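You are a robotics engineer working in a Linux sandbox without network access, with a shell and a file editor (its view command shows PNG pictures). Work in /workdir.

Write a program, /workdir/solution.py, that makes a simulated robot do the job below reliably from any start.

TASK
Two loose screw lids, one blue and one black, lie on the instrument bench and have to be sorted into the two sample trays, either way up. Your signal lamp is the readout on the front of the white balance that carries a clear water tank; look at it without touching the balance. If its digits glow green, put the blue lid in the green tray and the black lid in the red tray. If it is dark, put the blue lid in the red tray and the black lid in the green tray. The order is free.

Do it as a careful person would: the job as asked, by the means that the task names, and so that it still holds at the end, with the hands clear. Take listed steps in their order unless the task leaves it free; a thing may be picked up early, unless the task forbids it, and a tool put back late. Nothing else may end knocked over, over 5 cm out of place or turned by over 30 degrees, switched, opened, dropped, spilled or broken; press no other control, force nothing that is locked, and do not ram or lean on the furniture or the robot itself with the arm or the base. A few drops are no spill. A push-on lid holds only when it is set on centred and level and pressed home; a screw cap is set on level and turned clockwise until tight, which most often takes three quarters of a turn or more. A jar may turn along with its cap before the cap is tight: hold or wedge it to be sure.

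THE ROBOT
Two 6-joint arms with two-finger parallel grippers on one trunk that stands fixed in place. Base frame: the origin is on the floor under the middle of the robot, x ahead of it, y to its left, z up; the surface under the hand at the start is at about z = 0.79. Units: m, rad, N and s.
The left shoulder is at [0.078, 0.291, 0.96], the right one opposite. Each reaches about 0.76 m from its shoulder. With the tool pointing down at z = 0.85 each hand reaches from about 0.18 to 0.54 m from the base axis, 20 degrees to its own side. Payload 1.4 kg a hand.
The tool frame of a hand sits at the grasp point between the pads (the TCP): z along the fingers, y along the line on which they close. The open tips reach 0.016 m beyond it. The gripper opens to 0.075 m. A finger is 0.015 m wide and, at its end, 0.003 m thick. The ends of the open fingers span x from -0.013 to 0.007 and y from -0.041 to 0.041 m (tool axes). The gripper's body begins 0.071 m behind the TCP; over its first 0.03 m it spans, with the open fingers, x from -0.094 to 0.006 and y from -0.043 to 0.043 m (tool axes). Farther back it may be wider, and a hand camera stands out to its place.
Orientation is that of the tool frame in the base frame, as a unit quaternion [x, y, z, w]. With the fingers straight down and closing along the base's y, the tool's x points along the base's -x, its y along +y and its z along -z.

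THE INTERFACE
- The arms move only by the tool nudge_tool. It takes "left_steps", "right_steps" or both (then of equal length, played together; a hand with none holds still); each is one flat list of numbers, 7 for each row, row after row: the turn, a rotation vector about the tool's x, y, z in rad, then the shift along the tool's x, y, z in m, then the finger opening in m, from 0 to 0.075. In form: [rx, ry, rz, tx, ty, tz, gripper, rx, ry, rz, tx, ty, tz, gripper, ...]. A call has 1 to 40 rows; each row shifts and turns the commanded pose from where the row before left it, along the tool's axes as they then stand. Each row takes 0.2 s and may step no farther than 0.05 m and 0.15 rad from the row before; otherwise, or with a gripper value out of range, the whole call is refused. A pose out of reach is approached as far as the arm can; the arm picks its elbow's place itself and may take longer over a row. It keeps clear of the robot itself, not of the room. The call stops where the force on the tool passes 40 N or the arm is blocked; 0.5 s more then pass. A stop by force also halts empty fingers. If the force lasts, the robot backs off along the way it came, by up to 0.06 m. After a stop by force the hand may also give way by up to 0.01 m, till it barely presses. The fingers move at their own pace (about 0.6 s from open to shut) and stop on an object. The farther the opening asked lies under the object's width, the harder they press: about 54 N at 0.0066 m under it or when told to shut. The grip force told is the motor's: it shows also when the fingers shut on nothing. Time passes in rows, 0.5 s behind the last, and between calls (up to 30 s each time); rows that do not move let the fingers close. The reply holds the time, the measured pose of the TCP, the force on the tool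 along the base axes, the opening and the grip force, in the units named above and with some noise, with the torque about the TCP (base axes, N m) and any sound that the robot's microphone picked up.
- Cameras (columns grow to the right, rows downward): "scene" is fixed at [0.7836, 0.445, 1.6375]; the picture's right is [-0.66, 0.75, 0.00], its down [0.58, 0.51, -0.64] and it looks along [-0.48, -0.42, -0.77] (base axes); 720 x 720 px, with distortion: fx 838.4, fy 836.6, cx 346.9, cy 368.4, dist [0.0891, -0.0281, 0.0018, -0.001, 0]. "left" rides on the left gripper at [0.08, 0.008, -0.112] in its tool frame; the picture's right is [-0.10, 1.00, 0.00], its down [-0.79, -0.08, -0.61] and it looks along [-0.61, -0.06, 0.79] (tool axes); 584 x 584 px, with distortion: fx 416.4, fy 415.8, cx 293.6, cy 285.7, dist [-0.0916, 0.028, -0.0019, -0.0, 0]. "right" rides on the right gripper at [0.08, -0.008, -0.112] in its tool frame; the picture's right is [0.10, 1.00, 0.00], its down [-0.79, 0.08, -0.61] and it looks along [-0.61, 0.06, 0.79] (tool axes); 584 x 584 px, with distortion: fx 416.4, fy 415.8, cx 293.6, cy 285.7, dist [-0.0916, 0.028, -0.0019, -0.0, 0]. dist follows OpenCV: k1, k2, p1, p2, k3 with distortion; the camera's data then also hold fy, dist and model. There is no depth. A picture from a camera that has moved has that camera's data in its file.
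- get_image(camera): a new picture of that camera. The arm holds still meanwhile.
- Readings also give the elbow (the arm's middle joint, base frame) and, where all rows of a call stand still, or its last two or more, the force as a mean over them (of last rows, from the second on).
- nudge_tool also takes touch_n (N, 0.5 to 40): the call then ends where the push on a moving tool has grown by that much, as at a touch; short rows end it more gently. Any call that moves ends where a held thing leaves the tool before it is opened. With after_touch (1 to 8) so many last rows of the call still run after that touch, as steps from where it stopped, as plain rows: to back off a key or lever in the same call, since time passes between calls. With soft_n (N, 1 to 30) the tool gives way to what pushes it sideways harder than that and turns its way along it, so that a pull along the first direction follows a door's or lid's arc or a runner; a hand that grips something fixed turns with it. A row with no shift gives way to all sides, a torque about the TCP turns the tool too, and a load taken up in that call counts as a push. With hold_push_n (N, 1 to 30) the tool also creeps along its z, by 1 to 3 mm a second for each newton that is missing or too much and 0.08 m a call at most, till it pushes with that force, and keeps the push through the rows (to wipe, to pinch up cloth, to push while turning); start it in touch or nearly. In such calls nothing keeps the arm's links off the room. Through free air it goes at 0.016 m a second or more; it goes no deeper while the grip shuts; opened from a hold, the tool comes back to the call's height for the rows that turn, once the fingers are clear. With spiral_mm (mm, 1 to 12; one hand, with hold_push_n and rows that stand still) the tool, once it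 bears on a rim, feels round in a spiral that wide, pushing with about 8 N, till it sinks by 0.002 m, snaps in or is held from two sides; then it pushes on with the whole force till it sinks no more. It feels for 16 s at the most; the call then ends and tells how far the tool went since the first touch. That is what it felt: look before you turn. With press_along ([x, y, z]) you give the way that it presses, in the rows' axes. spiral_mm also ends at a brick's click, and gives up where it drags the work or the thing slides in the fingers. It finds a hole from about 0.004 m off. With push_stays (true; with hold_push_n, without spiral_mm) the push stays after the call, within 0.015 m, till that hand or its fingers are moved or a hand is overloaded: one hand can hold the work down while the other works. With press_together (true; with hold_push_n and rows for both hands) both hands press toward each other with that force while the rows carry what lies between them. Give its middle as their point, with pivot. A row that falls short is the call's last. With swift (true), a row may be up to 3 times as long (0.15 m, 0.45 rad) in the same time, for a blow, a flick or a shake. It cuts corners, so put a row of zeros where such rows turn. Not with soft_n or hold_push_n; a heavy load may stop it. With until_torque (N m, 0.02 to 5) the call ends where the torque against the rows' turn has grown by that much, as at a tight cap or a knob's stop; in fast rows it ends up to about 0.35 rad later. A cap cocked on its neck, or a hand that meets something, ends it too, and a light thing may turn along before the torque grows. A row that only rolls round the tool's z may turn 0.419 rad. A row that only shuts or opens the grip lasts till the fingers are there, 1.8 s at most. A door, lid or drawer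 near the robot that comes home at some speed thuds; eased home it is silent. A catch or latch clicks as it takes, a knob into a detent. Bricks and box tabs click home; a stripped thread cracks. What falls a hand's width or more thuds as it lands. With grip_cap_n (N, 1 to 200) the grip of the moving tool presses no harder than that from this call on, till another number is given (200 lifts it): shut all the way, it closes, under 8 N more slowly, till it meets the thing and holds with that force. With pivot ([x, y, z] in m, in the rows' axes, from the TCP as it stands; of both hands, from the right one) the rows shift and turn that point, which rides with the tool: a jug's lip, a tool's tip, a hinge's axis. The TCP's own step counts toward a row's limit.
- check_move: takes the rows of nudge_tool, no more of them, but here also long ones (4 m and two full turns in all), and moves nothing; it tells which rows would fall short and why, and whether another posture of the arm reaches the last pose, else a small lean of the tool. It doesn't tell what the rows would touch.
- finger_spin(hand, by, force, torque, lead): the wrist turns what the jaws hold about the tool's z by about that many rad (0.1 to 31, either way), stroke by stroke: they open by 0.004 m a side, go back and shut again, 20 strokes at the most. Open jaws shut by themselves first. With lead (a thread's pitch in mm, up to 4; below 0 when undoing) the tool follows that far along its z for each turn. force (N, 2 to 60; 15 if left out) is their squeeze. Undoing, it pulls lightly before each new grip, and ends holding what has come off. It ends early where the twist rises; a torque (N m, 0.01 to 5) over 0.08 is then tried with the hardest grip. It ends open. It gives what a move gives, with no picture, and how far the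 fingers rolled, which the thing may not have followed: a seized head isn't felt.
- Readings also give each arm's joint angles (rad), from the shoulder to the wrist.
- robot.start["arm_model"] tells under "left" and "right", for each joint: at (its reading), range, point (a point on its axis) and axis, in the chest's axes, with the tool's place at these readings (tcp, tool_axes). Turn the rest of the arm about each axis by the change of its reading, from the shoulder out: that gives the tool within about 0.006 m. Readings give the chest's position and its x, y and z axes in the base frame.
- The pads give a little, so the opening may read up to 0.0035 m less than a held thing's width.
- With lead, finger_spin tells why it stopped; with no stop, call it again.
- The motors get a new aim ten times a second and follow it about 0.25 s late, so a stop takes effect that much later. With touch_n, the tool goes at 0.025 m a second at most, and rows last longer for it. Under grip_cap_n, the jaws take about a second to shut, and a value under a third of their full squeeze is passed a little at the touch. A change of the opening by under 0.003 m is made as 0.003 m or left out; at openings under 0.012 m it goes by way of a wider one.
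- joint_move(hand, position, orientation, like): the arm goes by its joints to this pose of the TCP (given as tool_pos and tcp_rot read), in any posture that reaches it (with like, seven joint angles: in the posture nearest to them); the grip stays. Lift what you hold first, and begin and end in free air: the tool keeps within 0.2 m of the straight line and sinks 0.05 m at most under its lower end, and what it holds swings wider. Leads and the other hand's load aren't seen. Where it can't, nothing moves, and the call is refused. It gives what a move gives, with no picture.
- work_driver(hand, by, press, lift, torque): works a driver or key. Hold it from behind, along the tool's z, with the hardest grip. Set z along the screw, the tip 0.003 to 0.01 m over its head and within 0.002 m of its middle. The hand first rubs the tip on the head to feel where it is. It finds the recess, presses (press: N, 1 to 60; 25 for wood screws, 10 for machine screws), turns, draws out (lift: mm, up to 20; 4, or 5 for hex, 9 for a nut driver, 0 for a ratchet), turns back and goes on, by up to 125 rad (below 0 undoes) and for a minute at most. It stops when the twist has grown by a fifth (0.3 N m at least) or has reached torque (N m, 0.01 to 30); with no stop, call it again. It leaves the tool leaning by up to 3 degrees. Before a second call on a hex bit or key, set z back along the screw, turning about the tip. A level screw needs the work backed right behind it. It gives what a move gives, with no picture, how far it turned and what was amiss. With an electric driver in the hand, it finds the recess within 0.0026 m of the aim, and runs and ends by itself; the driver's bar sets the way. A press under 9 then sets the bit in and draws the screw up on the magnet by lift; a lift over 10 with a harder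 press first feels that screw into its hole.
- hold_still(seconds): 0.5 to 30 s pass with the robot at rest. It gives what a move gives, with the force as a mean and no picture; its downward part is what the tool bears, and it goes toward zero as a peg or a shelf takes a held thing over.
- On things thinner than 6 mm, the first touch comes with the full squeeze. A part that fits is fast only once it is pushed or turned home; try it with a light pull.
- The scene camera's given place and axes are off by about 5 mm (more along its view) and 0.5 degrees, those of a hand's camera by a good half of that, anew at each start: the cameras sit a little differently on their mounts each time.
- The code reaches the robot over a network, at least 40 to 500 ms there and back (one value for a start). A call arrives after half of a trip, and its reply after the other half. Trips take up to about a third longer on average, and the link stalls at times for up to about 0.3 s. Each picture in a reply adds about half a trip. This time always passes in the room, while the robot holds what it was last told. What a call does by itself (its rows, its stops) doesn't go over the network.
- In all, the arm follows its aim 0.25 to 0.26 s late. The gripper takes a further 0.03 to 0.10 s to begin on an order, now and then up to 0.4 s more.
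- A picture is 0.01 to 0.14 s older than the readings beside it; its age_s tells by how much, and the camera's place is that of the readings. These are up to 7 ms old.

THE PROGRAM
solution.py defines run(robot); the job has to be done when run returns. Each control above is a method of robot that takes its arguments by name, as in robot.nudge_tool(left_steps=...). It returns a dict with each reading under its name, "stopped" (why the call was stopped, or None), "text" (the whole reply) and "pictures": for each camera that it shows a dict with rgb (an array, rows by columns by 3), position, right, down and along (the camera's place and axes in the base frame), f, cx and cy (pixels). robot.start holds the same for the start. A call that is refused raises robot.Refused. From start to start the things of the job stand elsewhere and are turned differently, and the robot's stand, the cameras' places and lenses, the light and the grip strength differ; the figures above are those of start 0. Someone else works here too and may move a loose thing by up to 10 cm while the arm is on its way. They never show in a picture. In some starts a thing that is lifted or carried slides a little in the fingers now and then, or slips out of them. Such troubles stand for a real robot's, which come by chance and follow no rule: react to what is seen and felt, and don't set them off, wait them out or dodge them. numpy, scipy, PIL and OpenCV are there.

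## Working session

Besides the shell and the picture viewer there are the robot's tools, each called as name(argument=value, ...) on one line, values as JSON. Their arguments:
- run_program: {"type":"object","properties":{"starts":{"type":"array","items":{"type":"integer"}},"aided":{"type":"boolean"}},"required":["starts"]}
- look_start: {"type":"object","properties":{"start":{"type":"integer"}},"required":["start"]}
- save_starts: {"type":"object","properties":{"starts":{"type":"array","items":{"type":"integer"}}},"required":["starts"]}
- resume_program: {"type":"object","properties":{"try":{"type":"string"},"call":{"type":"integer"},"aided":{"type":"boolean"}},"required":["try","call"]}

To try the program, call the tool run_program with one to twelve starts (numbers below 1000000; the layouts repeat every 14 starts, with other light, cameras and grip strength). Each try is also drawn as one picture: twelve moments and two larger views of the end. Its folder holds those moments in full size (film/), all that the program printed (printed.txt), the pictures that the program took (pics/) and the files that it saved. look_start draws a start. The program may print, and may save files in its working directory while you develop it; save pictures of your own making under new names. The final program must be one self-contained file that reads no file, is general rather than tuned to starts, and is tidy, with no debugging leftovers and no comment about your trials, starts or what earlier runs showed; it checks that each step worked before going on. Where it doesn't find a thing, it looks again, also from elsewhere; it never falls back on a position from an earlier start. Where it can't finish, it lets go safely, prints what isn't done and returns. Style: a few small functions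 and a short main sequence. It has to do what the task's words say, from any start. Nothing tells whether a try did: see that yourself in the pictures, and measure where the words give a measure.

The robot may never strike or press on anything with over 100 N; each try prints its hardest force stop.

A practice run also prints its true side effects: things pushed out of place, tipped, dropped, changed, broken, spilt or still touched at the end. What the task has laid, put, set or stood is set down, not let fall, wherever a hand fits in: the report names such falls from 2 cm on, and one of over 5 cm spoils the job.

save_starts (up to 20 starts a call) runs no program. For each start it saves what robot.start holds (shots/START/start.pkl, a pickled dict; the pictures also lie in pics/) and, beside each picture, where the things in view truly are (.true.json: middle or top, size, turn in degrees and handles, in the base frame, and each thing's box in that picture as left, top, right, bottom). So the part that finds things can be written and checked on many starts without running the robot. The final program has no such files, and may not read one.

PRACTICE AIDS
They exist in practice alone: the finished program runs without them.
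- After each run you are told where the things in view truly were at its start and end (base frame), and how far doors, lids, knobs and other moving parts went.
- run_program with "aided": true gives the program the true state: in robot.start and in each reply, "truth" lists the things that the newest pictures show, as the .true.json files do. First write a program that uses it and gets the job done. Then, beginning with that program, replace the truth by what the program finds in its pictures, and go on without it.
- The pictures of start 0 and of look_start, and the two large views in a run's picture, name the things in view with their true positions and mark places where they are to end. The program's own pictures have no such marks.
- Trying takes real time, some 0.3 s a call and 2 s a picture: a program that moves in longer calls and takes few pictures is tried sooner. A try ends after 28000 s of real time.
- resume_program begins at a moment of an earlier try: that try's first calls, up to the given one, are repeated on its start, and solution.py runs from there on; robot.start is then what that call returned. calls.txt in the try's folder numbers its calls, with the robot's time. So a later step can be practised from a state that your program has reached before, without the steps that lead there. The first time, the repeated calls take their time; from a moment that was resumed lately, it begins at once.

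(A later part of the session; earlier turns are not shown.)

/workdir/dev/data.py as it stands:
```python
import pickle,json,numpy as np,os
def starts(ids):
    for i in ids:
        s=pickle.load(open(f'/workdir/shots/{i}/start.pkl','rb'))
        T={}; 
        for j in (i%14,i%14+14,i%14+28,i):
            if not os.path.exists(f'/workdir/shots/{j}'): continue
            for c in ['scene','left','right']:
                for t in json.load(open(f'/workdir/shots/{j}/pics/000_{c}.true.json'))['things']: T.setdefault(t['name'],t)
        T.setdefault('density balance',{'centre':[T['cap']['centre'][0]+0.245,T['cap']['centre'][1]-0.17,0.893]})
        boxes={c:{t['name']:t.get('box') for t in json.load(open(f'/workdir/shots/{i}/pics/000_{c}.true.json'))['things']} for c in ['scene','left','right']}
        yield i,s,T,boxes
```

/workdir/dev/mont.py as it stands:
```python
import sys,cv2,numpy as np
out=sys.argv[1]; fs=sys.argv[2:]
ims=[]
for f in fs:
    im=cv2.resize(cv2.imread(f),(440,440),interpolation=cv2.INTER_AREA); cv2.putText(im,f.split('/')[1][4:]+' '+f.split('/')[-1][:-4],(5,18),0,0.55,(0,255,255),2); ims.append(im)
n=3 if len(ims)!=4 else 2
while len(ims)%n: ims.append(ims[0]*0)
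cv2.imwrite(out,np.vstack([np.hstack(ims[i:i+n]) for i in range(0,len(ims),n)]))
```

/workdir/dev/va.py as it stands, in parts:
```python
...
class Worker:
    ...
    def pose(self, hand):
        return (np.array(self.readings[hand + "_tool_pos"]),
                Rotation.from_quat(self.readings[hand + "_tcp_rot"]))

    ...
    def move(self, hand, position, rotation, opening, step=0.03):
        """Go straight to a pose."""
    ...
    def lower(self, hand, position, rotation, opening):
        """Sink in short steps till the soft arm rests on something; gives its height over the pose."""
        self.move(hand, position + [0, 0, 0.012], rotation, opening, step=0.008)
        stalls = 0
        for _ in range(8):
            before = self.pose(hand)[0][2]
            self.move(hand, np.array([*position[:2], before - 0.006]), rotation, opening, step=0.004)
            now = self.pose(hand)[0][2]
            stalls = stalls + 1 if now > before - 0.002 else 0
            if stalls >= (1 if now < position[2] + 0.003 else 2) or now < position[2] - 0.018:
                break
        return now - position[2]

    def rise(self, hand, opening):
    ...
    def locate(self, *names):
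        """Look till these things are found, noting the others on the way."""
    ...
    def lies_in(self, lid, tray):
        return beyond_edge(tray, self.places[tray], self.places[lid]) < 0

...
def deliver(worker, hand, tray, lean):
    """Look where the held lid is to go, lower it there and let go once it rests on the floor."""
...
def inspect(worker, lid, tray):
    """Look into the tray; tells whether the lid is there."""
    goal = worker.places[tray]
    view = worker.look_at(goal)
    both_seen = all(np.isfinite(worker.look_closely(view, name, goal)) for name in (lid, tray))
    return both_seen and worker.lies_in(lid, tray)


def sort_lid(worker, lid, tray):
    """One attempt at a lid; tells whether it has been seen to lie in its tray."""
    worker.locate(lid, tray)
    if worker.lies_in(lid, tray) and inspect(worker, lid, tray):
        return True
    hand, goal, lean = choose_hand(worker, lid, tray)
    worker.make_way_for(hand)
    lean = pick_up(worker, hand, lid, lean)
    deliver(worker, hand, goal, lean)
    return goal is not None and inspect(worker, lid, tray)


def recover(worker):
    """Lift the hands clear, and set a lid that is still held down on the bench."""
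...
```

```bash
cd /workdir && python - <<'E'
s=open('dev/va.py').read()
def rep(a,b):
    global s
    assert s.count(a)==1,a
    s=s.replace(a,b)
rep('''        stalls = 0
        for _ in range(8):
            before = self.pose(hand)[0][2]
            self.move(hand, np.array([*position[:2], before - 0.006]), rotation, opening, step=0.004)
            now = self.pose(hand)[0][2]
            stalls = stalls + 1 if now > before - 0.002 else 0
            if stalls >= (1 if now < position[2] + 0.003 else 2) or now < position[2] - 0.018:
                break
        return now - position[2]
''','''        stalls, strain = 0, 0
        for _ in range(8):
            before = self.pose(hand)[0][2]
            self.move(hand, np.array([*position[:2], before - 0.006]), rotation, opening, step=0.004)
            now = self.pose(hand)[0][2]
            stalls = stalls + 1 if now > before - 0.002 else 0
            strain = max(strain + now - before + 0.006, 0)
            if stalls >= (1 if now < position[2] + 0.003 else 2) or now < position[2] - 0.018:
                break
        here, turned = self.pose(hand)
        self.move(hand, here + [0, 0, 0.8 * strain], turned, opening)  # stop pressing
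        return now - position[2]
''')
rep('''    deliver(worker, hand, goal, lean)
    return goal is not None and inspect(worker, lid, tray)
''','''    deliver(worker, hand, goal, lean)
    if goal and not inspect(worker, lid, tray):  # the tray's wall may hide it
        worker.locate(lid, tray)
    return worker.lies_in(lid, tray)
''')
open('dev/main.py','w').write(s)
E
cat > dev/dark.py <<'E'
_rl=read_lamp
def read_lamp(w):
    _rl(w); return False
E
cat dev/main.py dev/hook.py dev/dark.py > solution.py; python -c "import solution"; python dev/clear.py runs/009_* 2>&1 | tail -20
```

```text
runs/009_start10 balance/hand 74(#35r)
runs/009_start15 balance/hand 56(#29r) tank/hand 57(#23r) bottle/hand 49(#68l)
runs/009_start18 balance/hand 77(#17r) tank/hand 68(#35r)
runs/009_start25 balance/hand 78(#222r) tank/hand 58(#222r) bottle/hand -5(#264l)
runs/009_start30 
runs/009_start35 balance/hand 59(#31r) tank/hand 58(#26r)
```

run_program(starts=[14,16,17,19,20,21,39], aided=true)

```text
start 14: the program ran to its end; ended at 284 s after 199 calls; force stops 0; side effects: none; picture: runs/010_start14/film.png
truly, at the start (base frame, m): cap middle [0.4, -0.07, 0.803], turned -90.0 degrees; tray pass top [0.599, 0.042, 0.794], turned -71.0 degrees; lid middle [0.39, 0.06, 0.798], turned -90.0 degrees; tray hold top [0.403, 0.312, 0.794], turned 82.0 degrees; sample tray middle [0.403, 0.312, 0.807], turned 82.0 degrees; cleaner bottle middle [0.578, 0.258, 0.874], turned 26.0 degrees; density balance enter button middle [0.536, -0.318, 0.839], slid to -0.0 (shut 0.0, open 0.003); density balance zero button middle [0.536, -0.288, 0.839], slid to -0.0 (shut 0.0, open 0.003); density balance power button middle [0.536, -0.262, 0.839], slid to -0.0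 (shut 0.0, open 0.003); sample tray middle [0.599, 0.042, 0.807], turned -71.0 degrees; hard rubber durometer power button middle [0.55, 0.482, 0.837], slid to -0.0 (shut 0.0, open 0.003); fifth instrument bench drawer middle [0.421, 0.145, 0.619], slid to 0.0 (shut 0.0, open 0.36); hard rubber durometer lever middle [0.586, 0.48, 1.097], turned to 0.5 degrees (shut 0.0, open 70.0); gauge block middle [0.68, 0.29, 0.795], turned -90.0 degrees; hard rubber durometer head middle [0.565, 0.54, 1.13], slid to 0.0003 (shut 0.0, open 0.036); water tank middle [0.66, -0.24, 0.897], turned -90.0 degrees
truly, at the end (base frame, m): cap middle [0.407, 0.317, 0.807], turned -42.0 degrees; tray pass top [0.599, 0.042, 0.794], turned -71.0 degrees; lid middle [0.603, 0.044, 0.802], turned -50.0 degrees; tray hold top [0.403, 0.312, 0.794], turned 82.0 degrees; sample tray middle [0.403, 0.312, 0.807], turned 82.0 degrees; density balance enter button middle [0.536, -0.318, 0.839], slid to -0.0 (shut 0.0, open 0.003); density balance zero button middle [0.536, -0.288, 0.839], slid to -0.0 (shut 0.0, open 0.003); density balance power button middle [0.536, -0.262, 0.839], slid to -0.0 (shut 0.0, open 0.003); cleaner bottle middle [0.578, 0.258, 0.874], turned 26.0 degrees; hard rubber durometer lever middle [0.586, 0.48, 1.097], turned to 0.5 degrees (shut 0.0, open 70.0); hard rubber durometer power button middle [0.55, 0.482, 0.837], slid to -0.0 (shut 0.0, open 0.003); hard rubber durometer head middle [0.565, 0.54, 1.13], slid to 0.0003 (shut 0.0, open 0.036); water tank middle [0.66, -0.24, 0.897], turned -90.0 degrees; sixth instrument bench drawer middle [0.421, -0.265, 0.619], slid to 0.0 (shut 0.0, open 0.36); density balance middle [0.645, -0.24, 0.893], turned -90.0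 degrees; hard rubber durometer middle [0.6, 0.54, 0.955], turned -90.0 degrees
truly, parts that move: density balance enter button slides from 0 (shut) to 3 (open) mm: -0 at the start, -0 to -0 on the way, -0 at the end; density balance zero button slides from 0 (shut) to 3 (open) mm: -0 at the start, -0 to -0 on the way, -0 at the end; density balance power button slides from 0 (shut) to 3 (open) mm: -0 at the start, -0 to -0 on the way, -0 at the end; hard rubber durometer power button slides from 0 (shut) to 3 (open) mm: -0 at the start, -0 to -0 on the way, -0 at the end; fifth instrument bench drawer slides from 0 (shut) to 360 (open) mm: 0 at the start, 0 to 0 on the way, 0 at the end; hard rubber durometer lever turns from 0 (shut) to 70 (open) degrees: 0.5 at the start, 0.5 to 0.5 on the way, 0.5 at the end; hard rubber durometer head slides from 0 (shut) to 36 (open) mm: 0.3 at the start, 0.3 to 0.3 on the way, 0.3 at the end; sixth instrument bench drawer slides from 0 (shut) to 360 (open) mm: 0 at the start, 0 to 0 on the way, 0 at the end
The readout is dark.
Trying again: the black lid is not where it was seen
Trying again: no hand can get at the black lid
Trying again: the black lid is not where it was seen
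Trying again: the black lid is not where it was seen
Trying again: no hand can get at the black lid
Trying again: could not find the black lid
The blue lid is in the red tray.
The black lid is in the green tray.

start 16: the program ran to its end; ended at 117 s after 86 calls; force stops 0; side effects: none; picture: runs/010_start16/film.png
truly, at the start (base frame, m): cap middle [0.4, -0.12, 0.803], turned -90.0 degrees; tray pass top [0.63, -0.035, 0.794], turned 100.0 degrees; lid middle [0.39, 0.01, 0.798], turned -90.0 degrees; tray hold top [0.363, 0.219, 0.794], turned 18.0 degrees; sample tray middle [0.363, 0.219, 0.807], turned 18.0 degrees; density balance power button middle [0.536, -0.312, 0.839], slid to -0.0 (shut 0.0, open 0.003); density balance zero button middle [0.536, -0.338, 0.839], slid to -0.0 (shut 0.0, open 0.003); cleaner bottle middle [0.568, 0.335, 0.874], turned 146.0 degrees; density balance enter button middle [0.536, -0.368, 0.839], slid to -0.0 (shut 0.0, open 0.003); sample tray middle [0.63, -0.035, 0.807], turned 100.0 degrees; water tank middle [0.66, -0.29, 0.897], turned -90.0 degrees; hard rubber durometer lever middle [0.586, 0.43, 1.097], turned to 0.5 degrees (shut 0.0, open 70.0); density balance middle [0.645, -0.29, 0.893], turned -90.0 degrees; hard rubber durometer power button middle [0.55, 0.432, 0.837], slid to -0.0 (shut 0.0, open 0.003); fifth instrument bench drawer middle [0.421, 0.095, 0.619], slid to 0.0 (shut 0.0, open 0.36); sixth instrument bench drawer middle [0.421, -0.315, 0.619], slid to 0.0 (shut 0.0, open 0.36)
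truly, at the end (base frame, m): cap middle [0.365, 0.215, 0.807], turned -70.0 degrees; tray pass top [0.628, -0.037, 0.794], turned 100.0 degrees; lid middle [0.628, -0.047, 0.802], turned -125.0 degrees; tray hold top [0.365, 0.218, 0.794], turned 18.0 degrees; sample tray middle [0.365, 0.218, 0.807], turned 18.0 degrees; density balance power button middle [0.536, -0.312, 0.839], slid to -0.0 (shut 0.0, open 0.003); density balance zero button middle [0.536, -0.338, 0.839], slid to -0.0 (shut 0.0, open 0.003); density balance enter button middle [0.536, -0.368, 0.839], slid to -0.0 (shut 0.0, open 0.003); cleaner bottle middle [0.568, 0.335, 0.874], turned 146.0 degrees; hard rubber durometer lever middle [0.586, 0.43, 1.097], turned to 0.5 degrees (shut 0.0, open 70.0); hard rubber durometer power button middle [0.55, 0.432, 0.837], slid to -0.0 (shut 0.0, open 0.003); hard rubber durometer head middle [0.565, 0.49, 1.13], slid to 0.0003 (shut 0.0, open 0.036); water tank middle [0.66, -0.29, 0.897], turned -90.0 degrees; hard rubber durometer middle [0.6, 0.49, 0.955], turned -90.0 degrees; density balance middle [0.645, -0.29, 0.893], turned -90.0 degrees; sixth instrument bench drawer middle [0.421, -0.315, 0.619], slid to 0.0 (shut 0.0, open 0.36)
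truly, parts that move: density balance power button slides from 0 (shut) to 3 (open) mm: -0 at the start, -0 to -0 on the way, -0 at the end; density balance zero button slides from 0 (shut) to 3 (open) mm: -0 at the start, -0 to -0 on the way, -0 at the end; density balance enter button slides from 0 (shut) to 3 (open) mm: -0 at the start, -0 to -0 on the way, -0 at the end; hard rubber durometer lever turns from 0 (shut) to 70 (open) degrees: 0.5 at the start, 0.5 to 0.5 on the way, 0.5 at the end; hard rubber durometer power button slides from 0 (shut) to 3 (open) mm: -0 at the start, -0 to -0 on the way, -0 at the end; fifth instrument bench drawer slides from 0 (shut) to 360 (open) mm: 0 at the start, 0 to 0 on the way, 0 at the end; sixth instrument bench drawer slides from 0 (shut) to 360 (open) mm: 0 at the start, 0 to 0 on the way, 0 at the end; hard rubber durometer head slides from 0 (shut) to 36 (open) mm: 0.3 at the start, 0.3 to 0.3 on the way, 0.3 at the end
The readout is dark.
The blue lid is in the red tray.
The black lid is in the green tray.

start 17: the program ran to its end; ended at 103 s after 75 calls; force stops 0; side effects: none; picture: runs/010_start17/film.png
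truly, at the start (base frame, m): cap middle [0.35, -0.07, 0.803], turned -90.0 degrees; tray pass top [0.602, -0.004, 0.794], turned 9.0 degrees; lid middle [0.34, 0.06, 0.798], turned -90.0 degrees; tray hold top [0.446, 0.196, 0.794], turned -145.0 degrees; sample tray middle [0.446, 0.196, 0.807], turned -145.0 degrees; density balance zero button middle [0.486, -0.288, 0.839], slid to -0.0 (shut 0.0, open 0.003); density balance enter button middle [0.486, -0.318, 0.839], slid to -0.0 (shut 0.0, open 0.003); cleaner bottle middle [0.48, 0.389, 0.874], turned -73.0 degrees; water tank middle [0.61, -0.24, 0.897], turned -90.0 degrees; density balance middle [0.595, -0.24, 0.893], turned -90.0 degrees; sample tray middle [0.602, -0.004, 0.807], turned 9.0 degrees; fifth instrument bench drawer middle [0.371, 0.145, 0.619], slid to 0.0 (shut 0.0, open 0.36); gauge block middle [0.63, 0.29, 0.795], turned -90.0 degrees; hard rubber durometer power button middle [0.5, 0.482, 0.837], slid to -0.0 (shut 0.0, open 0.003)
truly, at the end (base frame, m): cap middle [0.423, 0.181, 0.807], turned -58.0 degrees; tray pass top [0.605, -0.005, 0.794], turned 9.0 degrees; lid middle [0.599, -0.015, 0.802], turned -94.0 degrees; tray hold top [0.45, 0.201, 0.794], turned -145.0 degrees; cleaner bottle middle [0.48, 0.389, 0.874], turned -73.0 degrees; density balance enter button middle [0.486, -0.318, 0.839], slid to -0.0 (shut 0.0, open 0.003); density balance zero button middle [0.486, -0.288, 0.839], slid to -0.0 (shut 0.0, open 0.003); density balance power button middle [0.486, -0.262, 0.839], slid to -0.0 (shut 0.0, open 0.003); sample tray middle [0.45, 0.201, 0.807], turned -145.0 degrees; hard rubber durometer lever middle [0.536, 0.48, 1.097], turned to 0.5 degrees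 (shut 0.0, open 70.0); hard rubber durometer power button middle [0.5, 0.482, 0.837], slid to -0.0 (shut 0.0, open 0.003); hard rubber durometer head middle [0.515, 0.54, 1.13], slid to 0.0003 (shut 0.0, open 0.036); water tank middle [0.61, -0.24, 0.897], turned -90.0 degrees; density balance middle [0.595, -0.24, 0.893], turned -90.0 degrees; hard rubber durometer middle [0.55, 0.54, 0.955], turned -90.0 degrees; sixth instrument bench drawer middle [0.371, -0.265, 0.619], slid to 0.0 (shut 0.0, open 0.36)
truly, parts that move: density balance zero button slides from 0 (shut) to 3 (open) mm: -0 at the start, -0 to -0 on the way, -0 at the end; density balance enter button slides from 0 (shut) to 3 (open) mm: -0 at the start, -0 to -0 on the way, -0 at the end; fifth instrument bench drawer slides from 0 (shut) to 360 (open) mm: 0 at the start, 0 to 0 on the way, 0 at the end; hard rubber durometer power button slides from 0 (shut) to 3 (open) mm: -0 at the start, -0 to -0 on the way, -0 at the end; density balance power button slides from 0 (shut) to 3 (open) mm: -0 at the start, -0 to -0 on the way, -0 at the end; hard rubber durometer lever turns from 0 (shut) to 70 (open) degrees: 0.5 at the start, 0.5 to 0.5 on the way, 0.5 at the end; hard rubber durometer head slides from 0 (shut) to 36 (open) mm: 0.3 at the start, 0.3 to 0.3 on the way, 0.3 at the end; sixth instrument bench drawer slides from 0 (shut) to 360 (open) mm: 0 at the start, 0 to 0 on the way, 0 at the end
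The readout is dark.
The blue lid is in the red tray.
The black lid is in the green tray.

start 19: the program ran to its end; ended at 126 s after 96 calls; force stops 0; side effects: none; picture: runs/010_start19/film.png
truly, at the start (base frame, m): cap middle [0.45, -0.12, 0.803], turned -90.0 degrees; tray pass top [0.623, -0.067, 0.794], turned -67.0 degrees; lid middle [0.44, 0.01, 0.798], turned -90.0 degrees; tray hold top [0.59, 0.162, 0.794], turned 173.0 degrees; cleaner bottle middle [0.528, 0.312, 0.874], turned -172.0 degrees; sample tray middle [0.59, 0.162, 0.807], turned 173.0 degrees; density balance power button middle [0.586, -0.312, 0.839], slid to -0.0 (shut 0.0, open 0.003); fifth instrument bench drawer middle [0.471, 0.095, 0.619], slid to 0.0 (shut 0.0, open 0.36); density balance zero button middle [0.586, -0.338, 0.839], slid to -0.0 (shut 0.0, open 0.003); sample tray middle [0.623, -0.067, 0.807], turned -67.0 degrees; density balance enter button middle [0.586, -0.368, 0.839], slid to -0.0 (shut 0.0, open 0.003)
truly, at the end (base frame, m): cap middle [0.596, 0.157, 0.807], turned -46.0 degrees; tray pass top [0.623, -0.067, 0.794], turned -67.0 degrees; lid middle [0.621, -0.06, 0.802], turned -109.0 degrees; tray hold top [0.591, 0.16, 0.794], turned 173.0 degrees; cleaner bottle middle [0.528, 0.312, 0.874], turned -172.0 degrees; density balance power button middle [0.586, -0.312, 0.839], slid to -0.0 (shut 0.0, open 0.003); density balance zero button middle [0.586, -0.338, 0.839], slid to -0.0 (shut 0.0, open 0.003); density balance enter button middle [0.586, -0.368, 0.839], slid to -0.0 (shut 0.0, open 0.003); hard rubber durometer lever middle [0.636, 0.43, 1.097], turned to 0.5 degrees (shut 0.0, open 70.0); hard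 rubber durometer head middle [0.615, 0.49, 1.13], slid to 0.0003 (shut 0.0, open 0.036); sample tray middle [0.591, 0.16, 0.807], turned 173.0 degrees; hard rubber durometer middle [0.65, 0.49, 0.955], turned -90.0 degrees; sixth instrument bench drawer middle [0.471, -0.315, 0.619], slid to 0.0 (shut 0.0, open 0.36); water tank middle [0.71, -0.29, 0.897], turned -90.0 degrees
truly, parts that move: density balance power button slides from 0 (shut) to 3 (open) mm: -0 at the start, -0 to -0 on the way, -0 at the end; fifth instrument bench drawer slides from 0 (shut) to 360 (open) mm: 0 at the start, 0 to 0 on the way, 0 at the end; density balance zero button slides from 0 (shut) to 3 (open) mm: -0 at the start, -0 to -0 on the way, -0 at the end; density balance enter button slides from 0 (shut) to 3 (open) mm: -0 at the start, -0 to -0 on the way, -0 at the end; hard rubber durometer lever turns from 0 (shut) to 70 (open) degrees: 0.5 at the start, 0.5 to 0.5 on the way, 0.5 at the end; hard rubber durometer head slides from 0 (shut) to 36 (open) mm: 0.3 at the start, 0.3 to 0.3 on the way, 0.3 at the end; sixth instrument bench drawer slides from 0 (shut) to 360 (open) mm: 0 at the start, 0 to 0 on the way, 0 at the end
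The readout is dark.
Trying again: the black lid is not where it was seen
The blue lid is in the red tray.
The black lid is in the green tray.

start 20: the program ran to its end; ended at 404 s after 240 calls; force stops 0; side effects: none; picture: runs/010_start20/film.png
truly, at the start (base frame, m): cap middle [0.45, -0.07, 0.803], turned -90.0 degrees; tray pass top [0.663, -0.012, 0.794], turned 128.0 degrees; lid middle [0.44, 0.06, 0.798], turned -90.0 degrees; tray hold top [0.467, 0.277, 0.794], turned -116.0 degrees; sample tray middle [0.467, 0.277, 0.807], turned -116.0 degrees; density balance enter button middle [0.586, -0.318, 0.839], slid to -0.0 (shut 0.0, open 0.003); density balance zero button middle [0.586, -0.288, 0.839], slid to -0.0 (shut 0.0, open 0.003); density balance power button middle [0.586, -0.262, 0.839], slid to -0.0 (shut 0.0, open 0.003); sixth instrument bench drawer middle [0.471, -0.265, 0.619], slid to 0.0 (shut 0.0, open 0.36)
truly, at the end (base frame, m): cap middle [0.467, 0.285, 0.807], turned -50.0 degrees; tray pass top [0.663, -0.012, 0.794], turned 128.0 degrees; lid middle [0.44, 0.06, 0.798], turned -90.0 degrees; tray hold top [0.467, 0.277, 0.794], turned -116.0 degrees; sample tray middle [0.467, 0.277, 0.807], turned -116.0 degrees; density balance enter button middle [0.586, -0.318, 0.839], slid to -0.0 (shut 0.0, open 0.003); density balance zero button middle [0.586, -0.288, 0.839], slid to -0.0 (shut 0.0, open 0.003); density balance power button middle [0.586, -0.262, 0.839], slid to -0.0 (shut 0.0, open 0.003); hard rubber durometer lever middle [0.636, 0.48, 1.097], turned to 0.5 degrees (shut 0.0, open 70.0); cleaner bottle middle [0.655, 0.358, 0.874], turned -88.0 degrees; hard rubber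 durometer head middle [0.615, 0.54, 1.13], slid to 0.0003 (shut 0.0, open 0.036); sixth instrument bench drawer middle [0.471, -0.265, 0.619], slid to 0.0 (shut 0.0, open 0.36)
truly, parts that move: density balance enter button slides from 0 (shut) to 3 (open) mm: -0 at the start, -0 to -0 on the way, -0 at the end; density balance zero button slides from 0 (shut) to 3 (open) mm: -0 at the start, -0 to -0 on the way, -0 at the end; density balance power button slides from 0 (shut) to 3 (open) mm: -0 at the start, -0 to -0 on the way, -0 at the end; sixth instrument bench drawer slides from 0 (shut) to 360 (open) mm: 0 at the start, 0 to 0 on the way, 0 at the end; hard rubber durometer lever turns from 0 (shut) to 70 (open) degrees: 0.5 at the start, 0.5 to 0.5 on the way, 0.5 at the end; hard rubber durometer power button slides from 0 (shut) to 3 (open) mm: -0 at the start, -0 to -0 on the way, -0 at the end; hard rubber durometer head slides from 0 (shut) to 36 (open) mm: 0.3 at the start, 0.3 to 0.3 on the way, 0.3 at the end; fifth instrument bench drawer slides from 0 (shut) to 360 (open) mm: 0 at the start, 0 to 0 on the way, 0 at the end
The readout is dark.
Trying again: the black lid is not where it was seen
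Trying again: the black lid is not where it was seen
Trying again: the black lid is not where it was seen
Trying again: the black lid is not where it was seen
Trying again: the black lid is not where it was seen
Trying again: the black lid is not where it was seen
Trying again: the black lid is not where it was seen
Trying again: no hand can get at the black lid
Trying again: the black lid is not where it was seen
Trying again: could not find the black lid
Trying again: the black lid is not where it was seen
The blue lid is in the red tray.
Not done: the black lid is not in the green tray.

start 21: the program ran to its end; ended at 128 s after 84 calls; force stops 0; side effects: none; picture: runs/010_start21/film.png
truly, at the start (base frame, m): cap middle [0.4, -0.12, 0.803], turned -90.0 degrees; tray pass top [0.608, -0.078, 0.794], turned -16.0 degrees; lid middle [0.39, 0.01, 0.798], turned -90.0 degrees; tray hold top [0.5, 0.156, 0.794], turned -116.0 degrees; density balance power button middle [0.536, -0.312, 0.839], slid to -0.0 (shut 0.0, open 0.003); density balance zero button middle [0.536, -0.338, 0.839], slid to -0.0 (shut 0.0, open 0.003); sample tray middle [0.5, 0.156, 0.807], turned -116.0 degrees; density balance enter button middle [0.536, -0.368, 0.839], slid to -0.0 (shut 0.0, open 0.003); sample tray middle [0.608, -0.078, 0.807], turned -16.0 degrees; water tank middle [0.66, -0.29, 0.897], turned -90.0 degrees; sixth instrument bench drawer middle [0.421, -0.315, 0.619], slid to 0.0 (shut 0.0, open 0.36); density balance middle [0.645, -0.29, 0.893], turned -90.0 degrees; fifth instrument bench drawer middle [0.421, 0.095, 0.619], slid to 0.0 (shut 0.0, open 0.36)
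truly, at the end (base frame, m): cap middle [0.52, 0.163, 0.807], turned -57.0 degrees; tray pass top [0.606, -0.072, 0.794], turned -16.0 degrees; lid middle [0.606, -0.071, 0.802], turned -111.0 degrees; tray hold top [0.504, 0.161, 0.794], turned -116.0 degrees; density balance power button middle [0.536, -0.312, 0.839], slid to -0.0 (shut 0.0, open 0.003); density balance zero button middle [0.536, -0.338, 0.839], slid to -0.0 (shut 0.0, open 0.003); density balance enter button middle [0.536, -0.368, 0.839], slid to -0.0 (shut 0.0, open 0.003); hard rubber durometer lever middle [0.586, 0.43, 1.097], turned to 0.5 degrees (shut 0.0, open 70.0); sample tray middle [0.504, 0.161, 0.807], turned -116.0 degrees; hard rubber durometer power button middle [0.55, 0.432, 0.837], slid to -0.0 (shut 0.0, open 0.003); hard rubber durometer head middle [0.565, 0.49, 1.13], slid to 0.0003 (shut 0.0, open 0.036); cleaner bottle middle [0.61, 0.352, 0.874], turned -8.0 degrees; water tank middle [0.66, -0.29, 0.897], turned -90.0 degrees; hard rubber durometer middle [0.6, 0.49, 0.955], turned -90.0 degrees; sixth instrument bench drawer middle [0.421, -0.315, 0.619], slid to 0.0 (shut 0.0, open 0.36); density balance middle [0.645, -0.29, 0.893], turned -90.0 degrees
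truly, parts that move: density balance power button slides from 0 (shut) to 3 (open) mm: -0 at the start, -0 to -0 on the way, -0 at the end; density balance zero button slides from 0 (shut) to 3 (open) mm: -0 at the start, -0 to -0 on the way, -0 at the end; density balance enter button slides from 0 (shut) to 3 (open) mm: -0 at the start, -0 to -0 on the way, -0 at the end; sixth instrument bench drawer slides from 0 (shut) to 360 (open) mm: 0 at the start, 0 to 0 on the way, 0 at the end; fifth instrument bench drawer slides from 0 (shut) to 360 (open) mm: 0 at the start, 0 to 0 on the way, 0 at the end; hard rubber durometer lever turns from 0 (shut) to 70 (open) degrees: 0.5 at the start, 0.5 to 0.5 on the way, 0.5 at the end; hard rubber durometer power button slides from 0 (shut) to 3 (open) mm: -0 at the start, -0 to -0 on the way, -0 at the end; hard rubber durometer head slides from 0 (shut) to 36 (open) mm: 0.3 at the start, 0.3 to 0.3 on the way, 0.3 at the end
The readout is dark.
The blue lid is in the red tray.
The black lid is in the green tray.

start 39: the program ran to its end; ended at 108 s after 75 calls; force stops 0; side effects: none; picture: runs/010_start39/film.png
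truly, at the start (base frame, m): cap middle [0.4, -0.12, 0.803], turned -90.0 degrees; tray pass top [0.694, 0.005, 0.794], turned -10.0 degrees; lid middle [0.39, 0.01, 0.798], turned -90.0 degrees; tray hold top [0.53, 0.182, 0.794], turned -5.0 degrees; sample tray middle [0.53, 0.182, 0.807], turned -5.0 degrees; density balance enter button middle [0.536, -0.368, 0.839], slid to -0.0 (shut 0.0, open 0.003); cleaner bottle middle [0.521, 0.327, 0.874], turned 27.0 degrees; density balance zero button middle [0.536, -0.338, 0.839], slid to -0.0 (shut 0.0, open 0.003); density balance power button middle [0.536, -0.312, 0.839], slid to -0.0 (shut 0.0, open 0.003); fifth instrument bench drawer middle [0.421, 0.095, 0.619], slid to 0.0 (shut 0.0, open 0.36); hard rubber durometer power button middle [0.55, 0.432, 0.837], slid to -0.0 (shut 0.0, open 0.003); sixth instrument bench drawer middle [0.421, -0.315, 0.619], slid to 0.0 (shut 0.0, open 0.36); hard rubber durometer lever middle [0.586, 0.43, 1.097], turned to 0.5 degrees (shut 0.0, open 70.0); gauge block middle [0.68, 0.24, 0.795], turned -90.0 degrees; water tank middle [0.66, -0.29, 0.897], turned -90.0 degrees; sample tray middle [0.694, 0.005, 0.807], turned -10.0 degrees
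truly, at the end (base frame, m): cap middle [0.551, 0.186, 0.807], turned -66.0 degrees; tray pass top [0.696, 0.004, 0.794], turned -10.0 degrees; lid middle [0.669, 0.016, 0.802], turned -61.0 degrees; tray hold top [0.53, 0.182, 0.794], turned -5.0 degrees; cleaner bottle middle [0.521, 0.327, 0.874], turned 27.0 degrees; density balance power button middle [0.536, -0.312, 0.839], slid to -0.0 (shut 0.0, open 0.003); density balance zero button middle [0.536, -0.338, 0.839], slid to -0.0 (shut 0.0, open 0.003); density balance enter button middle [0.536, -0.368, 0.839], slid to -0.0 (shut 0.0, open 0.003); hard rubber durometer lever middle [0.586, 0.43, 1.097], turned to 0.5 degrees (shut 0.0, open 70.0); hard rubber durometer power button middle [0.55, 0.432, 0.837], slid to -0.0 (shut 0.0, open 0.003); hard rubber durometer head middle [0.565, 0.49, 1.13], slid to 0.0003 (shut 0.0, open 0.036); sample tray middle [0.53, 0.182, 0.807], turned -5.0 degrees; water tank middle [0.66, -0.29, 0.897], turned -90.0 degrees; hard rubber durometer middle [0.6, 0.49, 0.955], turned -90.0 degrees; density balance middle [0.645, -0.29, 0.893], turned -90.0 degrees; sixth instrument bench drawer middle [0.421, -0.315, 0.619], slid to 0.0 (shut 0.0, open 0.36)
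truly, parts that move: density balance enter button slides from 0 (shut) to 3 (open) mm: -0 at the start, -0 to -0 on the way, -0 at the end; density balance zero button slides from 0 (shut) to 3 (open) mm: -0 at the start, -0 to -0 on the way, -0 at the end; density balance power button slides from 0 (shut) to 3 (open) mm: -0 at the start, -0 to -0 on the way, -0 at the end; fifth instrument bench drawer slides from 0 (shut) to 360 (open) mm: 0 at the start, 0 to 0 on the way, 0 at the end; hard rubber durometer power button slides from 0 (shut) to 3 (open) mm: -0 at the start, -0 to -0 on the way, -0 at the end; sixth instrument bench drawer slides from 0 (shut) to 360 (open) mm: 0 at the start, 0 to 0 on the way, 0 at the end; hard rubber durometer lever turns from 0 (shut) to 70 (open) degrees: 0.5 at the start, 0.5 to 0.5 on the way, 0.5 at the end; hard rubber durometer head slides from 0 (shut) to 36 (open) mm: 0.3 at the start, 0.3 to 0.3 on the way, 0.3 at the end
The readout is dark.
The blue lid is in the red tray.
The black lid is in the green tray.
```

```bash
cd /workdir && for k in 14 19 20; do echo == $k; grep -E "note|look .* black|Trying" runs/010_start$k/log.txt | sed -E 's/(blue lid|green tray|red tray|bottle) \[[^]]*\] err mm \[[^]]*\];? ?//g' | cut -c1-140 | head -24; ls runs/010_start$k/pics/*.png | xargs -n1 basename | sed -n 14,40p | tr '\n' ' '; echo; done
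```

```text
== 14
  note black lid [0.386 0.053] err mm [-4 -7  0]; 
  note black lid [0.386 0.053] err mm [-4 -7  0]; 
  look left black lid None [0.386  0.0533 0.79   0.    ] err mm [-4 -7  0] rel [  58. -249. -124.]
  note black lid [0.386 0.053] err mm [-4 -7  0]; 
  look left black lid 5 [0.3894 0.05   0.7868 0.    ] err mm [ -1 -10  -3] rel [  6.  -7. -87.]
  look left black lid 2 [0.3913 0.0487 0.7857 0.    ] err mm [  1 -11  -4] rel [  1.  -1. -58.]
  look left black lid None [0.3913 0.0487 0.7857 0.    ] err mm [  1 -11  -4] rel [  1.   1. -18.]
Trying again: the black lid is not where it was seen
  note 
  note black lid [ 0.696 -0.072] err mm [ 306 -132    0]; 
Trying again: no hand can get at the black lid
  note 
  note 
  note 
  note black lid [ 0.634 -0.014] err mm [244 -74   0]; 
  look right black lid None [ 0.6339 -0.014   0.79    0.    ] err mm [244 -74   0] rel [ 155.   18. -125.]
  look right black lid None [ 0.6339 -0.014   0.79    0.    ] err mm [244 -74   0] rel [  2.  -3. -84.]
Trying again: the black lid is not where it was seen
  note 
  note 
  note 
  note black lid [0.695 0.044] err mm [305 -16   0]; 
  look left black lid None [0.6945 0.0435 0.79   0.    ] err mm [305 -16   0] rel [ -0.  -1. -82.]
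Trying again: the black lid is not where it was seen
043_left.png 046_scene.png 047_right.png 048_left.png 051_left.png 054_left.png 061_left.png 065_scene.png 066_right.png 067_left.png 071_scene.png 072_right.png 073_left.png 077_scene.png 078_right.png 079_left.png 083_scene.png 084_right.png 085_left.png 089_scene.png 090_right.png 091_left.png 095_scene.png 096_right.png 097_left.png 101_right.png 103_right.png 
== 19
  note black lid [0.451 0.021] err mm [11 11  0]; 
  note black lid [0.449 0.021] err mm [ 9 11  0]; 
  look left black lid None [0.4494 0.0215 0.79   0.    ] err mm [ 9 11  0] rel [ -82. -166. -125.]
  note black lid [0.449 0.021] err mm [ 9 11  0]; 
  look right black lid 0 [0.4484 0.0209 0.795  0.    ] err mm [ 8 11  5] rel [  1.   2. -79.]
  look right black lid 3 [0.4492 0.0233 0.7937 0.    ] err mm [ 9 13  4] rel [  2.   4. -56.]
  look right black lid None [0.4492 0.0233 0.7937 0.    ] err mm [ 9 13  4] rel [ -2.  -2. -14.]
Trying again: the black lid is not where it was seen
  note black lid [ 0.463 -0.008] err mm [ 23 -18   0]; 
  look right black lid 31 [0.4489 0.0198 0.7937 0.    ] err mm [ 9 10  4] rel [-14.  27. -79.]
  look right black lid 2 [0.4481 0.0215 0.7949 0.    ] err mm [ 8 12  5] rel [ -2.   2. -83.]
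  look right black lid 1 [0.4477 0.0218 0.7949 0.    ] err mm [ 8 12  5] rel [ -2.   0. -60.]
  look right black lid 2 [0.4485 0.0238 0.794  0.    ] err mm [ 8 14  4] rel [  0.   2. -13.]
  look right black lid 10 [ 0.627  -0.0554  0.7996  0.    ] err mm [6 5 6] rel [ 106.   54. -115.]
  note black lid [ 0.627 -0.055] err mm [ 6  5 -4]; 
030_left.png 046_right.png 049_scene.png 050_right.png 051_left.png 054_right.png 057_right.png 064_right.png 068_scene.png 069_right.png 070_left.png 074_right.png 076_right.png 078_right.png 085_right.png 091_right.png 108_right.png 111_scene.png 112_right.png 113_left.png 
== 20
  note black lid [0.448 0.067] err mm [8 7 0]; 
  note black lid [0.41 0.1 ] err mm [-30  40   0]; 
  look left black lid None [0.4099 0.0995 0.79   0.    ] err mm [-30  40   0] rel [   5. -184. -123.]
  note black lid [0.41  0.099] err mm [-30  39   0]; 
  look right black lid None [0.4095 0.0993 0.79   0.    ] err mm [-30  39   0] rel [  1.   1. -87.]
Trying again: the black lid is not where it was seen
  note black lid [0.462 0.076] err mm [22 16  0]; 
  look right black lid None [0.4623 0.0764 0.79   0.    ] err mm [22 16  0] rel [  1.  -0. -83.]
Trying again: the black lid is not where it was seen
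  note 
  note black lid [ 0.244 -0.221] err mm [-196 -281    0]; 
  look left black lid None [ 0.2442 -0.2209  0.79    0.    ] err mm [-196 -281    0] rel [  1.   0. -83.]
Trying again: the black lid is not where it was seen
  note 
  note black lid [ 0.23  -0.051] err mm [-210 -111    0]; 
  look left black lid None [ 0.2297 -0.0507  0.79    0.    ] err mm [-210 -111    0] rel [  0.  -1. -82.]
Trying again: the black lid is not where it was seen
  note 
  note 
  note black lid [ 0.659 -0.103] err mm [ 219 -163    0]; 
  look right black lid None [ 0.6589 -0.1031  0.79    0.    ] err mm [ 219 -163    0] rel [  0.  -0. -80.]
Trying again: the black lid is not where it was seen
  note 
  note black lid [ 0.236 -0.133] err mm [-204 -193    0]; 
042_left.png 046_scene.png 047_right.png 048_left.png 051_right.png 055_scene.png 056_right.png 057_left.png 061_right.png 064_scene.png 065_right.png 066_left.png 070_scene.png 071_right.png 072_left.png 077_left.png 080_scene.png 081_right.png 082_left.png 086_scene.png 087_right.png 088_left.png 093_left.png 097_scene.png 098_right.png 099_left.png 103_scene.png 
```

```bash
cd /workdir && python dev/mont.py dev/m1.png runs/010_start14/pics/{054_left,061_left}.png runs/010_start19/pics/064_right.png runs/010_start20/pics/{047_right,051_right,061_right}.png
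```

```text
(no output)
```

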